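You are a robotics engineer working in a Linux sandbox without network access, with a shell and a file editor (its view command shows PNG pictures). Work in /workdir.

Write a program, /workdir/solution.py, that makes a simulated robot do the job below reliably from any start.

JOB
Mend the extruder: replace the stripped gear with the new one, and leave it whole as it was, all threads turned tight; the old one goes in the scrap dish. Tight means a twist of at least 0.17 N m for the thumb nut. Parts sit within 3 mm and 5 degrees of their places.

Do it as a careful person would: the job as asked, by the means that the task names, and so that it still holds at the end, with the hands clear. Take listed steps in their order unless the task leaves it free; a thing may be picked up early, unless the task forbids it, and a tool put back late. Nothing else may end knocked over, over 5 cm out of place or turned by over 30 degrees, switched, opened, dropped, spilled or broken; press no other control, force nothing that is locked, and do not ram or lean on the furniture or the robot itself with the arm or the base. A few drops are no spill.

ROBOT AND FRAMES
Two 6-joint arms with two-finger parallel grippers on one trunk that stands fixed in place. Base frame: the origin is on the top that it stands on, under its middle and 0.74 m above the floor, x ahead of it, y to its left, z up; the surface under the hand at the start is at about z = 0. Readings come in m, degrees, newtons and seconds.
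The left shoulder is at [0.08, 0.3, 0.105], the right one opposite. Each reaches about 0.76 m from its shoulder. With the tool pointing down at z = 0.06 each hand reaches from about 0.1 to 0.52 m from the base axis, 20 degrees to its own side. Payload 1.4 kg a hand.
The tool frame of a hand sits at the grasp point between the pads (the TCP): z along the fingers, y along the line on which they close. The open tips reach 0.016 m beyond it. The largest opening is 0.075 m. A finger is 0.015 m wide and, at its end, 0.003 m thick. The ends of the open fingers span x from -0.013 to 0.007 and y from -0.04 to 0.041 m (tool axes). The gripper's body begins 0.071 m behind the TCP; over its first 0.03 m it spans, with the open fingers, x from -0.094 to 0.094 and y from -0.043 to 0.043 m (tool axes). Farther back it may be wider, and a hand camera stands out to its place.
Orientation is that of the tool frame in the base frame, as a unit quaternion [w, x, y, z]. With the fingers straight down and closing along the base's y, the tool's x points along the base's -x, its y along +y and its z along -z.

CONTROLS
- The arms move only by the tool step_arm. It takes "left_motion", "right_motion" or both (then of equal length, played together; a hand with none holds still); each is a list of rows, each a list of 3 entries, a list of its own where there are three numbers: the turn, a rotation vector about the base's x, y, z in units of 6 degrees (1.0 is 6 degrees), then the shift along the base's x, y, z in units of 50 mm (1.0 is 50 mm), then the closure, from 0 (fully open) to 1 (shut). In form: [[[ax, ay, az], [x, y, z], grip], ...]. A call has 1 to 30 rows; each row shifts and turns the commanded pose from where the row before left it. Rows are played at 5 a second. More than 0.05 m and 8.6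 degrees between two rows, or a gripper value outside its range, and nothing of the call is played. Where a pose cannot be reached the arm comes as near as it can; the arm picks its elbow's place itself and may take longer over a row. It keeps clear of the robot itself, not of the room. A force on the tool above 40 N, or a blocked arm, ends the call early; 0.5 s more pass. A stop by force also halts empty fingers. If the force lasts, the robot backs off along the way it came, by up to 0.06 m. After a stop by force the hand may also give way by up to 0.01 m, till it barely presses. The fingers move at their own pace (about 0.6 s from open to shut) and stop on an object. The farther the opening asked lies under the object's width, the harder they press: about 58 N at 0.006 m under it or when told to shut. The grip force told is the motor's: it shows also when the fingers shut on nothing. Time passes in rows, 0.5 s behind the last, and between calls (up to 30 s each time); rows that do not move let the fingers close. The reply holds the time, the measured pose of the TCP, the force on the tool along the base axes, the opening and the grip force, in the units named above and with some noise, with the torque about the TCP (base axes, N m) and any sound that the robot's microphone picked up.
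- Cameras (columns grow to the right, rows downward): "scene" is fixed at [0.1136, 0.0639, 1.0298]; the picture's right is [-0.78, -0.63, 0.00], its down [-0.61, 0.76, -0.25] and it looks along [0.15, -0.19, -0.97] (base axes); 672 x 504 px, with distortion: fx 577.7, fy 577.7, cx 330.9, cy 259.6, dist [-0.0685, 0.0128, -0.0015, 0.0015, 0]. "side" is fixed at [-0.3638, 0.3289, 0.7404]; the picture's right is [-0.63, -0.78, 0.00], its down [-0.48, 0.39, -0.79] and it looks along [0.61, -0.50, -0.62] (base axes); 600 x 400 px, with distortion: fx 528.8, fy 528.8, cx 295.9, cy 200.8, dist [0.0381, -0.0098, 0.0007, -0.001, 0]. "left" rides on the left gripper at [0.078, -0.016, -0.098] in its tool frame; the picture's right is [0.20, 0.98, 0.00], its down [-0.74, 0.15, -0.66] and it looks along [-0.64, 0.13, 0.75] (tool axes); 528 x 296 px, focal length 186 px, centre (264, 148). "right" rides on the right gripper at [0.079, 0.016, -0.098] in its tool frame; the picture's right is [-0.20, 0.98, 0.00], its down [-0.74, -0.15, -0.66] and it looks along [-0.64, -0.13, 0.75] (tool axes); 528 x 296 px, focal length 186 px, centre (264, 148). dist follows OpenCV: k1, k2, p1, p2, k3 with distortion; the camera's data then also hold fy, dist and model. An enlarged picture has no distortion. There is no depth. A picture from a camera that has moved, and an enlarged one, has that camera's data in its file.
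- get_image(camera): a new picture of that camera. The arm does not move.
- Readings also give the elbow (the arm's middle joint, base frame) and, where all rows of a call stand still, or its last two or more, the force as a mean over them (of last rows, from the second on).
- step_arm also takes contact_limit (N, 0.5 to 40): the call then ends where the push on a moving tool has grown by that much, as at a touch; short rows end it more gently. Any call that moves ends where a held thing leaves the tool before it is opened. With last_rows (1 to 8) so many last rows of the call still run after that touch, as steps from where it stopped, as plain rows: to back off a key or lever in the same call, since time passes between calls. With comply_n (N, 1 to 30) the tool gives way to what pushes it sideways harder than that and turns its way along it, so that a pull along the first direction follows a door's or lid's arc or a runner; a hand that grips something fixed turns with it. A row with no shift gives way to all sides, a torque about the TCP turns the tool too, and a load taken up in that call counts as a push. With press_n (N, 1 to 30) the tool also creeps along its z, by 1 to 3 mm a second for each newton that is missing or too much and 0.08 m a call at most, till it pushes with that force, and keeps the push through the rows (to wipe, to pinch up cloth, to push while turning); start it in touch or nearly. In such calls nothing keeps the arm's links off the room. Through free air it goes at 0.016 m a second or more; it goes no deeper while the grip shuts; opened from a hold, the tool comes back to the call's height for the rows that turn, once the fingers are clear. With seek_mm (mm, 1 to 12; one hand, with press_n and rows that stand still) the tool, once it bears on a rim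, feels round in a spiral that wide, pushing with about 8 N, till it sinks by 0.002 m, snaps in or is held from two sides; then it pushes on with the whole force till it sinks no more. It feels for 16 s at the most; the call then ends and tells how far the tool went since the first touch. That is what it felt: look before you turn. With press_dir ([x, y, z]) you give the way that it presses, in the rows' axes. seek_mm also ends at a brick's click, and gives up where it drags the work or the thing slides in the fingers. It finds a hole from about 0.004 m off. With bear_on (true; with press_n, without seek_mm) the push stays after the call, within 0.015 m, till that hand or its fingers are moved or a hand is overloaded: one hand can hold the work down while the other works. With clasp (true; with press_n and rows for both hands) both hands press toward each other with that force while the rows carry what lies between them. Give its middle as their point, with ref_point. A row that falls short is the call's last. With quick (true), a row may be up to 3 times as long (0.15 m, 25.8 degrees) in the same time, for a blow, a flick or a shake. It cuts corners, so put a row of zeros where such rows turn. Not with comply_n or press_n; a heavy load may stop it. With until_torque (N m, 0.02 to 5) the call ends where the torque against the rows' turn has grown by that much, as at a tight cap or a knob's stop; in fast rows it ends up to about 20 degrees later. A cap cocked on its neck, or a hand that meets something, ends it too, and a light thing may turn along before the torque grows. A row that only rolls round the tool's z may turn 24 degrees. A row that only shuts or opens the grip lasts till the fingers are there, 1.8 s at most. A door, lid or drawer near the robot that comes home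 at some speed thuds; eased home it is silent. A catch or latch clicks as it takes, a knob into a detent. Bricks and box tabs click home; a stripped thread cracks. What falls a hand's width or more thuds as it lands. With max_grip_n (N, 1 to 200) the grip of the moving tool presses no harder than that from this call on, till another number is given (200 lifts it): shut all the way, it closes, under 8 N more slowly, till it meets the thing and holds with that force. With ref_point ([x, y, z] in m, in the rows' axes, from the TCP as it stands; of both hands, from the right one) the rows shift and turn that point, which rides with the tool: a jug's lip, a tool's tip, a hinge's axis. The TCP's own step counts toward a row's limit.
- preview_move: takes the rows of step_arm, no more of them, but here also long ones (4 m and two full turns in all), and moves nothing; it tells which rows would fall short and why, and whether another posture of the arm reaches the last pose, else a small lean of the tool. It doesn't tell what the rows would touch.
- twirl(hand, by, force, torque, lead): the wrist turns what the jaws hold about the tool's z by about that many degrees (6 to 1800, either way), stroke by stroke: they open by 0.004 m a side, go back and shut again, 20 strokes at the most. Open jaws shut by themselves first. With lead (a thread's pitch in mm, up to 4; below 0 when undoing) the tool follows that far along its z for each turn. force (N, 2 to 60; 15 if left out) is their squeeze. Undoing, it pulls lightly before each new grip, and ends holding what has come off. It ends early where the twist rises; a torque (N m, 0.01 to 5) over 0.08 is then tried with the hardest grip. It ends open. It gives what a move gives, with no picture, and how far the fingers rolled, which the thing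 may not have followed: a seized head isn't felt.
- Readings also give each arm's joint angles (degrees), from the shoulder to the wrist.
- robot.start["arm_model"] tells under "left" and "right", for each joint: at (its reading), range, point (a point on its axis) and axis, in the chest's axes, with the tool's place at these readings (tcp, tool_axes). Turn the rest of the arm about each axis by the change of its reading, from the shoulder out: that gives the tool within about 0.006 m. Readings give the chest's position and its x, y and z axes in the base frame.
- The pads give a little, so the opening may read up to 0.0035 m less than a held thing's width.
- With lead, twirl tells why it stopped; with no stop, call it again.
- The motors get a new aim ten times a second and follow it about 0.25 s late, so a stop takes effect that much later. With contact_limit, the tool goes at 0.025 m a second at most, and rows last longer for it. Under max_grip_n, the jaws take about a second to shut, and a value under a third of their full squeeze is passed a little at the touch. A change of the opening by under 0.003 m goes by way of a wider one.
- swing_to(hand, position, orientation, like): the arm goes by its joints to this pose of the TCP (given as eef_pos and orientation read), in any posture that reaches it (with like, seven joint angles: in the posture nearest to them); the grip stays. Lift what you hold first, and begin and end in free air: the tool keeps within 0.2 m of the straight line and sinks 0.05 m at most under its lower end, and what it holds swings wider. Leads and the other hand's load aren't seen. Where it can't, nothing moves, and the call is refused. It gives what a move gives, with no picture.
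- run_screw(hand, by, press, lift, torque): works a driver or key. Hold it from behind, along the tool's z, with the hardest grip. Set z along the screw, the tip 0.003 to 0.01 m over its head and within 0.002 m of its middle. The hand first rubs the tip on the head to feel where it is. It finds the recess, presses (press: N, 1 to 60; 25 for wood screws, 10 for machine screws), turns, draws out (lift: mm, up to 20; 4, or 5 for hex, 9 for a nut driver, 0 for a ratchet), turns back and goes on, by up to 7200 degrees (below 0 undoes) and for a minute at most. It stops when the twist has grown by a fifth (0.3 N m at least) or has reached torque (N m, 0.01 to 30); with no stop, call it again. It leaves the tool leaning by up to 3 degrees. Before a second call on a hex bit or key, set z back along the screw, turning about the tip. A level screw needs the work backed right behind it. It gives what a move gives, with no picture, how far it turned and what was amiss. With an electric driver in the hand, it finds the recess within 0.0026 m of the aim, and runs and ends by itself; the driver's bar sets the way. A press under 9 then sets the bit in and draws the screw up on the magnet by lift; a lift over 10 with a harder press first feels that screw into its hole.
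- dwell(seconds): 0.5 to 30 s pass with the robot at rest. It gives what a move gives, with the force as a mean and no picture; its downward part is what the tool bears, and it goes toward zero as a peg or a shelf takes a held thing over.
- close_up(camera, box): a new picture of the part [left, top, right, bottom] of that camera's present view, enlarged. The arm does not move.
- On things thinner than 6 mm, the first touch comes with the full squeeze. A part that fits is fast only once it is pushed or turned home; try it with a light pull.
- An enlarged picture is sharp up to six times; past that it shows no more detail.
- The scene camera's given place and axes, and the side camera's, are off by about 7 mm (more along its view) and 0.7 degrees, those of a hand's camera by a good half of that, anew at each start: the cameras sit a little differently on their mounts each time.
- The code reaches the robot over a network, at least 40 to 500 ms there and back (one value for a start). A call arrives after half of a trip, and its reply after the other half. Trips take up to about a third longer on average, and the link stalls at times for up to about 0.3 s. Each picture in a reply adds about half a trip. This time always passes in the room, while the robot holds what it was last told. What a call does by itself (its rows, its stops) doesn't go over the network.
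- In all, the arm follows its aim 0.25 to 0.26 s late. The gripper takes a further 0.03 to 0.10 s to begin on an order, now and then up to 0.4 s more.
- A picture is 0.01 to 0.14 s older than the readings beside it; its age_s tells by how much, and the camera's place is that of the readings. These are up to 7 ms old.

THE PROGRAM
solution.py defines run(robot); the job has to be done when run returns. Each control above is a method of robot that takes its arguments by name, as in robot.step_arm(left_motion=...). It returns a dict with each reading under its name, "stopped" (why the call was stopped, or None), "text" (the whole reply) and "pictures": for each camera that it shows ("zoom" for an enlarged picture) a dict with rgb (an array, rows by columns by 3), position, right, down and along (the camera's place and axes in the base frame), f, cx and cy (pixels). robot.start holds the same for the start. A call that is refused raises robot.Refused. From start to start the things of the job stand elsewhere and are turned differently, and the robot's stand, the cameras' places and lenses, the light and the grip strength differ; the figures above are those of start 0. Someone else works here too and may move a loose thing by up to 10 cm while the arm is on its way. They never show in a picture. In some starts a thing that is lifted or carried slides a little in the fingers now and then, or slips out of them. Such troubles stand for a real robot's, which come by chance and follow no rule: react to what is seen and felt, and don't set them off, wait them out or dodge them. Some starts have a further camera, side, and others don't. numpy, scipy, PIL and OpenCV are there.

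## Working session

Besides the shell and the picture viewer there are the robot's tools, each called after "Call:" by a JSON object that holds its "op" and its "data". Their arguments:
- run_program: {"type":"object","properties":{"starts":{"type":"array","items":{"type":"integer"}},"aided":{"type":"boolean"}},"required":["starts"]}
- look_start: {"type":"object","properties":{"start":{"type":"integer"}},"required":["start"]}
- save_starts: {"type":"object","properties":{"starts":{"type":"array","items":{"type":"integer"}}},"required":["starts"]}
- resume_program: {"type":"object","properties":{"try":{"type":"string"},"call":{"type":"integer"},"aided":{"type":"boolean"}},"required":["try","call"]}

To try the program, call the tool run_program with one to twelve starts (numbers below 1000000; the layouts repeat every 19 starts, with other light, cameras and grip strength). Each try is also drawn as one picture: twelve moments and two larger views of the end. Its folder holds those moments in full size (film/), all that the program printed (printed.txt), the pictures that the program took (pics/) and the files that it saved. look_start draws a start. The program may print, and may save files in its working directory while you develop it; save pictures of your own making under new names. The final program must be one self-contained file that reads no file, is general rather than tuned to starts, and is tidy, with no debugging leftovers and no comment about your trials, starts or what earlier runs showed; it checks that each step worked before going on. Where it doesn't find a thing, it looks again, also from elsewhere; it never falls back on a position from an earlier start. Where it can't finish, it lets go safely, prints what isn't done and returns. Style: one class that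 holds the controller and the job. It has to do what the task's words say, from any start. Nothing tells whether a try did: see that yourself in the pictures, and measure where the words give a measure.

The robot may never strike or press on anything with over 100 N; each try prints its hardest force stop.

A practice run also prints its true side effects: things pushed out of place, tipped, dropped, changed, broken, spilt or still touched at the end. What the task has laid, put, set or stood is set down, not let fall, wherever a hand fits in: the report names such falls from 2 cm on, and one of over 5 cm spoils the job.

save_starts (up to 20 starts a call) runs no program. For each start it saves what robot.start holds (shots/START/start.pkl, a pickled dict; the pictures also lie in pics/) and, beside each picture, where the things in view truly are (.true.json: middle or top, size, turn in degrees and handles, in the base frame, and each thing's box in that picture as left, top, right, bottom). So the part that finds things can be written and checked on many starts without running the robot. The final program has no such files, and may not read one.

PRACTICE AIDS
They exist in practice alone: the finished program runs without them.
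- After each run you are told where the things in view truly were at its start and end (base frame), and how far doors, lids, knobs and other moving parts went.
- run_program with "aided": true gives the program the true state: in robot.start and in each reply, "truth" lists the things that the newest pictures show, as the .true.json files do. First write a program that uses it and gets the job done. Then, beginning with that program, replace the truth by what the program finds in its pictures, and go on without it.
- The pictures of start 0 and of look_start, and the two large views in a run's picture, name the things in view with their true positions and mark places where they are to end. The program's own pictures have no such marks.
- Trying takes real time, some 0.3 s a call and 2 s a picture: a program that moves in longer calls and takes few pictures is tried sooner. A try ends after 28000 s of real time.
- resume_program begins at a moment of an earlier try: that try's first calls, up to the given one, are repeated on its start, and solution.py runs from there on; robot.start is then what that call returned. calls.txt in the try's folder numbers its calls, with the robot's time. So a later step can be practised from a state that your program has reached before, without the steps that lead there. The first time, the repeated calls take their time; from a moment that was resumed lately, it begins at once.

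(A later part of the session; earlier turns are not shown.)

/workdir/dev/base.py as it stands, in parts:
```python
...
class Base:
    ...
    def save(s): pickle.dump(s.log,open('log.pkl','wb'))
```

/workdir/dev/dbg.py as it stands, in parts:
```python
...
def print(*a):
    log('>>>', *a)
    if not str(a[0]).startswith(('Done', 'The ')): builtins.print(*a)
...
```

```bash
cd /workdir; sed -n 550,580p solution.py; sed -n 1853,1954p solution.py; awk '$2>1000 && $2<1260' runs/036_start607/calls.txt | awk '{printf "%s %s %s | ", $1,$2,$4} END{print ""}' | fold -w 220; ls runs/036_start607/pics | tail -90 | tr '\n' ' '
```

```text
    # Moving

    def play(self, arm, steps, rest=0, **options):
        """Play rows, each a shift and a turn in the base's axes, then some rows at rest.
        Returns whether a torque limit or a search ended them; any other stop is a trouble."""
        grip = float(np.clip(1 - arm.opening / FULL_OPENING, 0, 1))
        rows = [[(np.degrees(step[3:]) / 6).tolist(), (step[:3] / 0.05).tolist(), grip]
                for step in [*steps, *np.zeros((rest, 6))]]
        arm.resting = False
        for first in range(0, len(rows), 30):
            self.state = self.robot.step_arm(**{arm.name + "_motion": rows[first:first + 30]}, **options)
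            for each in self.arms:
                self.note(each, np.radians(self.state[each.name + "_joint angles"])[JOINTS], self.reading(each))
            stopped = self.state["stopped"]
            if stopped:
                arm.aim = arm.angles
            part = arm.holds
            if part:
                part.heading = heading(self.tool(arm) @ part.in_hand)
                if self.width(arm) < part.kind.width / 2:
                    arm.holds, part.fell = None, bool(part.kind.rests)
                    raise Trouble(f"the {part.name} slipped out of the fingers")
            if stopped and ("seek_mm" in options or "until_torque" in options and "torque" in stopped):
                return True
            if stopped:
                raise Blocked(f"the {arm.name} hand was {stopped}")
        return False

    def follow(self, arm, way, pace=0.025, roll=0.13, rest=2, touching=False, grip_first=False, **options):
        """Move smoothly through joint readings, by at most `pace` and `roll` a row.
    def put_on(self, part):
        """Put a part on its seat; a nut is turned tight."""
        arm = self.worker
        if part.mounted:
            self.pull_off(part)
        for each in self.arms:
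            if each.holds and (each is not arm or part.fell or abs(tilt(part.in_hand) - part.lean) > 6
                               or self.seat_pose(part, [part.in_hand]) is None):
                self.park(each, arm)
        if not arm.holds:
            self.fetch(part, [arm])
        if part.kind is NUT:
            tool = self.round_nut(part, self.swing(arm, part)[1], 0)
        else:
            tool = self.seat_pose(part, [part.in_hand])
        if tool is None:
            raise Trouble(f"the {part.name} is not gripped well")
        self.lead_on(arm, part, tool)
        if part.kind is KNOB:
            self.lower(arm, 0.012, force=13)
        part.mounted = True
        self.let_go(arm)
        if part.kind is NUT:
            self.screw_down(arm, part)
            self.relax(arm)
            self.set_opening(arm, NUT.width + 0.014)
        self.rise(arm, 0.02)
        if not self.sight_mounted(arm, part) or part.raised > SEATED:
            raise Trouble(f"the {part.name} is not down on its seat")
        part.raised = 0.0

    def finish(self):
        """Draw the hands clear, and see that the old gear is still in the dish."""
        self.draw_clear()
        self.scrap(self.old_gear)
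        self.draw_clear()

    def back_off(self, part):
        """After a trouble, get the hands clear, and see whether a lost part has stayed on its pin."""
        for arm in self.arms:
            if arm.resting or self.extruder is None:
                continue
            self.relax(arm)
            if not arm.holds:
                self.set_opening(arm, max(arm.opening, self.width(arm) + 0.012 * (arm.opening < self.width(arm))))
            self.move(arm, self.above(arm, self.tool(arm), least=0.01), pace=0.01)
            lost = part and not (part.mounted or arm.holds or part.pose is not None)
            if lost and arm is self.worker and np.linalg.norm(
                    (inverse(self.extruder @ part.seat) @ self.tool(arm))[:2, 3]) < 0.03:
                part.mounted, part.raised = True, part.kind.home / 2
                part.mounted = self.sight_mounted(arm, part)
                part.fell &= not part.mounted

    def attempt(self, step, *parts):
        """Do a step of the job, and take it up again where it goes wrong."""
        failure = None
        for _ in range(8):
            try:
                if failure:
                    self.back_off(parts[0] if parts else None)
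                return step(*parts)
            except (Trouble, self.robot.Refused) as trouble:
                print(f"Trouble: {trouble}.")
                failure = trouble
        raise Trouble(failure)

    def give_up(self):
        """Set down whatever is held, at a free place or else straight below, and draw the hands clear."""
        troubles = Trouble, self.robot.Refused
        with suppress(*troubles):
            self.back_off(None)
        for arm in self.arms:
            with suppress(*troubles):
                if arm.holds:
                    self.park(arm, self.worker)
            with suppress(*troubles):
                if arm.holds and self.lower(arm, 0.2):
                    self.let_go(arm)
                    self.rise(arm, 0.03)
        for arm in self.arms:
            with suppress(*troubles):
                self.go_to_rest(arm)

    def run(self):
        steps = [("find the things", self.survey)]
        steps += [(f"take off the {part.name}", self.take_off, part) for part in (self.knob, *self.nuts, self.cover)]
        steps += [("put the stripped gear in the scrap dish", self.scrap, self.old_gear)]
        steps += [(f"put on the {part.name}", self.put_on, part)
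                  for part in (self.new_gear, self.cover, *self.nuts, self.knob)]
        steps += [("draw the hands clear", self.finish)]
        for number, (name, *step) in enumerate(steps):
            try:
                self.attempt(*step)
            except Trouble:
                self.give_up()
                print("Not done: " + "; ".join(step[0] for step in steps[number:]) + ".")
                return
            print(f"Done: {name}.")


def run(robot):
    ExtruderRepair(robot).run()
490 1001.9 step_arm | 491 1003.5 step_arm | 492 1004.6 step_arm | 493 1006.0 step_arm | 494 1007.1 step_arm | 495 1008.5 step_arm | 496 1009.7 step_arm | 497 1011.1 step_arm | 498 1012.4 step_arm | 499 1014.2 step_arm | 
500 1014.6 close_up | 501 1015.4 close_up | 502 1016.1 close_up | 503 1022.4 step_arm | 504 1022.8 close_up | 505 1024.6 step_arm | 506 1025.0 close_up | 507 1027.0 step_arm | 508 1027.3 close_up | 509 1029.1 step_arm | 
510 1031.0 step_arm | 511 1032.0 step_arm | 512 1033.4 step_arm | 513 1034.5 step_arm | 514 1036.2 step_arm | 515 1036.6 close_up | 516 1039.4 step_arm | 517 1039.8 close_up | 518 1040.3 close_up | 519 1051.3 close_up | 
520 1053.9 step_arm | 521 1054.3 close_up | 522 1056.1 step_arm | 523 1056.5 close_up | 524 1058.7 step_arm | 525 1059.0 close_up | 526 1060.9 step_arm | 527 1062.3 step_arm | 528 1063.7 step_arm | 529 1065.6 step_arm | 
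530 1066.0 close_up | 531 1071.4 step_arm | 532 1071.8 close_up | 533 1072.4 close_up | 534 1074.5 step_arm | 535 1076.0 step_arm | 536 1076.3 close_up | 537 1077.0 close_up | 538 1078.9 step_arm | 539 1080.4 step_arm | 
540 1080.7 close_up | 541 1081.4 close_up | 542 1083.5 step_arm | 543 1085.0 step_arm | 544 1086.4 step_arm | 545 1087.8 step_arm | 546 1089.2 step_arm | 547 1090.7 step_arm | 548 1092.2 step_arm | 549 1093.6 step_arm | 
550 1093.9 close_up | 551 1094.6 close_up | 552 1096.7 step_arm | 553 1097.9 step_arm | 554 1099.5 step_arm | 555 1099.9 close_up | 556 1100.8 close_up | 557 1105.2 step_arm | 558 1109.2 step_arm | 559 1113.3 step_arm | 
560 1117.1 step_arm | 561 1121.4 step_arm | 562 1125.3 step_arm | 563 1129.4 step_arm | 564 1133.3 step_arm | 565 1133.7 close_up | 566 1134.4 close_up | 567 1139.0 step_arm | 568 1142.9 step_arm | 569 1147.0 step_arm | 
570 1150.9 step_arm | 571 1155.1 step_arm | 572 1159.0 step_arm | 573 1163.1 step_arm | 574 1167.1 step_arm | 575 1167.5 close_up | 576 1168.5 close_up | 577 1172.8 step_arm | 578 1176.7 step_arm | 579 1180.8 step_arm | 
580 1184.7 step_arm | 581 1188.8 step_arm | 582 1192.7 step_arm | 583 1196.7 step_arm | 584 1200.6 step_arm | 585 1201.0 close_up | 586 1201.9 close_up | 587 1206.3 step_arm | 588 1210.2 step_arm | 589 1212.9 step_arm | 
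590 1214.8 step_arm | 591 1215.2 close_up | 592 1216.0 close_up | 593 1217.9 step_arm | 594 1219.4 step_arm | 595 1220.8 step_arm | 596 1222.5 step_arm | 597 1223.5 step_arm | 598 1225.0 step_arm | 599 1226.1 step_arm | 
600 1227.5 step_arm | 601 1228.6 step_arm | 602 1230.0 step_arm | 603 1231.3 step_arm | 604 1233.2 step_arm | 605 1233.6 close_up | 606 1234.6 close_up | 607 1235.4 close_up | 608 1245.0 step_arm | 609 1245.3 close_up | 
610 1247.7 step_arm | 611 1248.7 step_arm | 612 1250.6 step_arm | 613 1251.0 close_up | 614 1254.0 step_arm | 615 1254.4 close_up | 616 1256.4 step_arm | 617 1256.7 close_up | 618 1258.9 step_arm | 
575_zoom.json 575_zoom.png 577_zoom.json 577_zoom.png 580_zoom.json 580_zoom.png 582_zoom.json 582_zoom.png 587_zoom.json 587_zoom.png 589_zoom.json 589_zoom.png 590_zoom.json 590_zoom.png 593_zoom.json 593_zoom.png 594_zoom.json 594_zoom.png 597_zoom.json 597_zoom.png 598_zoom.json 598_zoom.png 607_zoom.json 607_zoom.png 608_zoom.json 608_zoom.png 612_zoom.json 612_zoom.png 613_zoom.json 613_zoom.png 623_zoom.json 623_zoom.png 624_zoom.json 624_zoom.png 633_zoom.json 633_zoom.png 634_zoom.json 634_zoom.png 644_zoom.json 644_zoom.png 645_zoom.json 645_zoom.png 650_zoom.json 650_zoom.png 651_zoom.json 651_zoom.png 664_zoom.json 664_zoom.png 665_zoom.json 665_zoom.png 667_zoom.json 667_zoom.png 669_zoom.json 669_zoom.png 673_zoom.json 673_zoom.png 675_zoom.json 675_zoom.png 677_zoom.json 677_zoom.png 683_zoom.json 683_zoom.png 687_zoom.json 687_zoom.png 689_zoom.json 689_zoom.png 690_zoom.json 690_zoom.png 692_zoom.json 692_zoom.png 693_zoom.json 693_zoom.png 696_zoom.json 696_zoom.png 697_zoom.json 697_zoom.png 699_zoom.json 699_zoom.png 700_zoom.json 700_zoom.png 719_zoom.json 719_zoom.png 720_zoom.json 720_zoom.png 727_zoom.json 727_zoom.png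 728_zoom.json 728_zoom.png 730_zoom.json 730_zoom.png 
```

```bash
cd /workdir; python3 - <<'E'
import glob,json,os
from PIL import Image,ImageDraw
fs=sorted(glob.glob('runs/036_start607/pics/*_zoom.png'))
calls=[l.split() for l in open('runs/036_start607/calls.txt')]
cu=[c for c in calls if c[-1]=='close_up']
print(len(fs),len(cu))
pairs=list(zip(cu[::-1],fs[::-1]))[::-1]
sel=[(c,f) for c,f in pairs if 1020<float(c[1])<1082]
W,H=320,220
m=Image.new('RGB',(W*5,H*((len(sel)+4)//5)))
for i,(c,f) in enumerate(sel):
    im=Image.open(f).convert('RGB'); im.thumbnail((W,H))
    ImageDraw.Draw(im).text((3,3),f"{c[0]} t={c[1]}",fill=(255,255,0))
    m.paste(im,((i%5)*W,(i//5)*H))
m.save('/tmp/slip607.png'); print(len(sel))
E
```

```text
185 185
17
```

View /tmp/slip607.png

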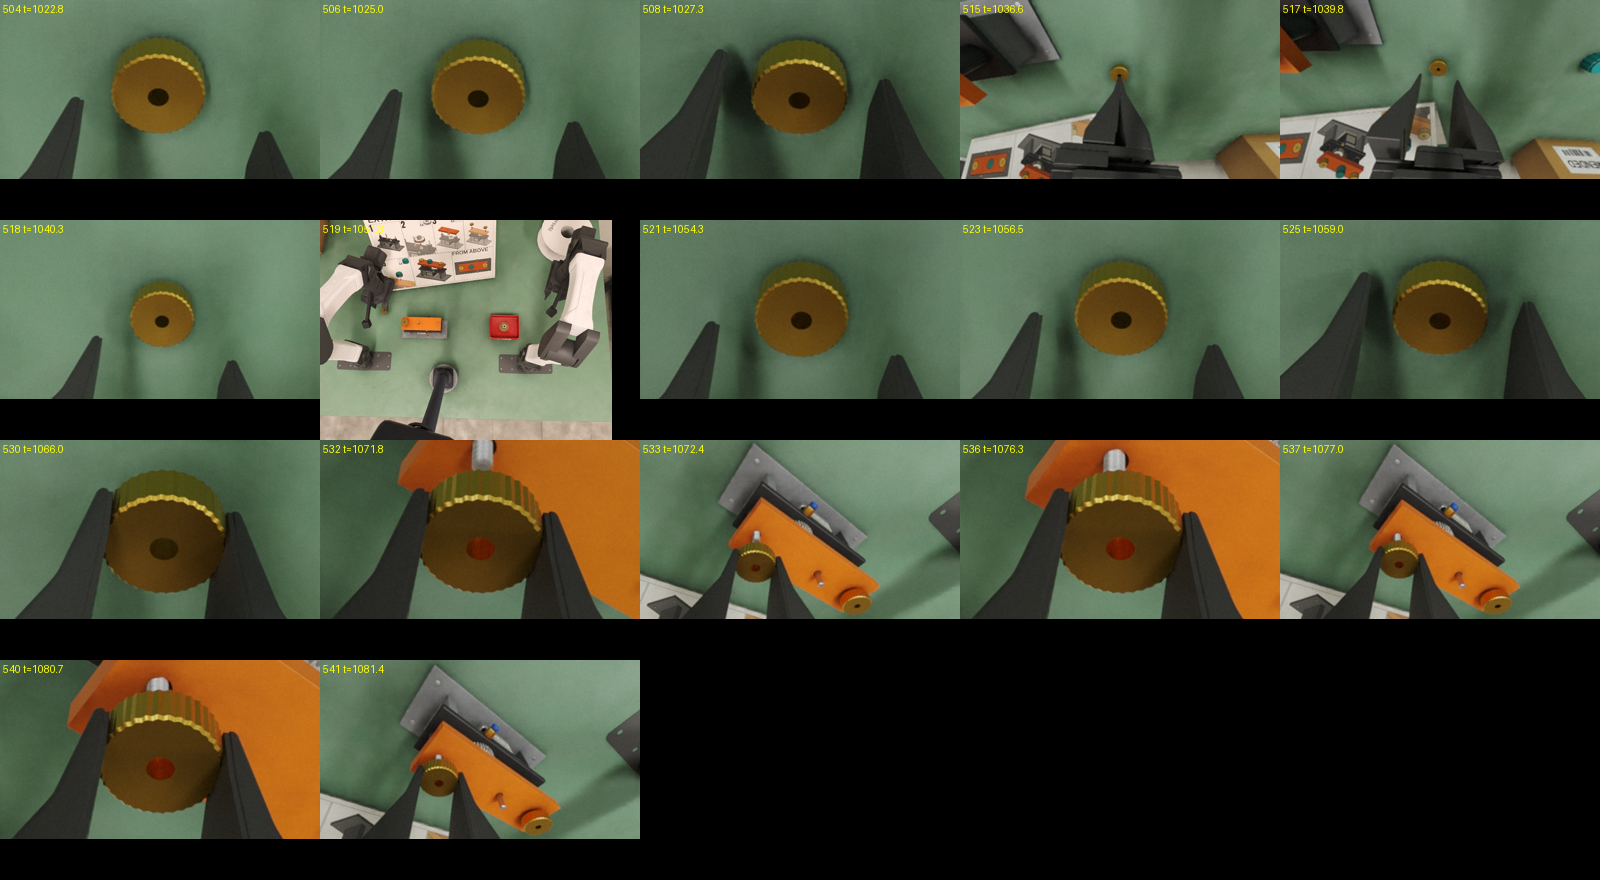

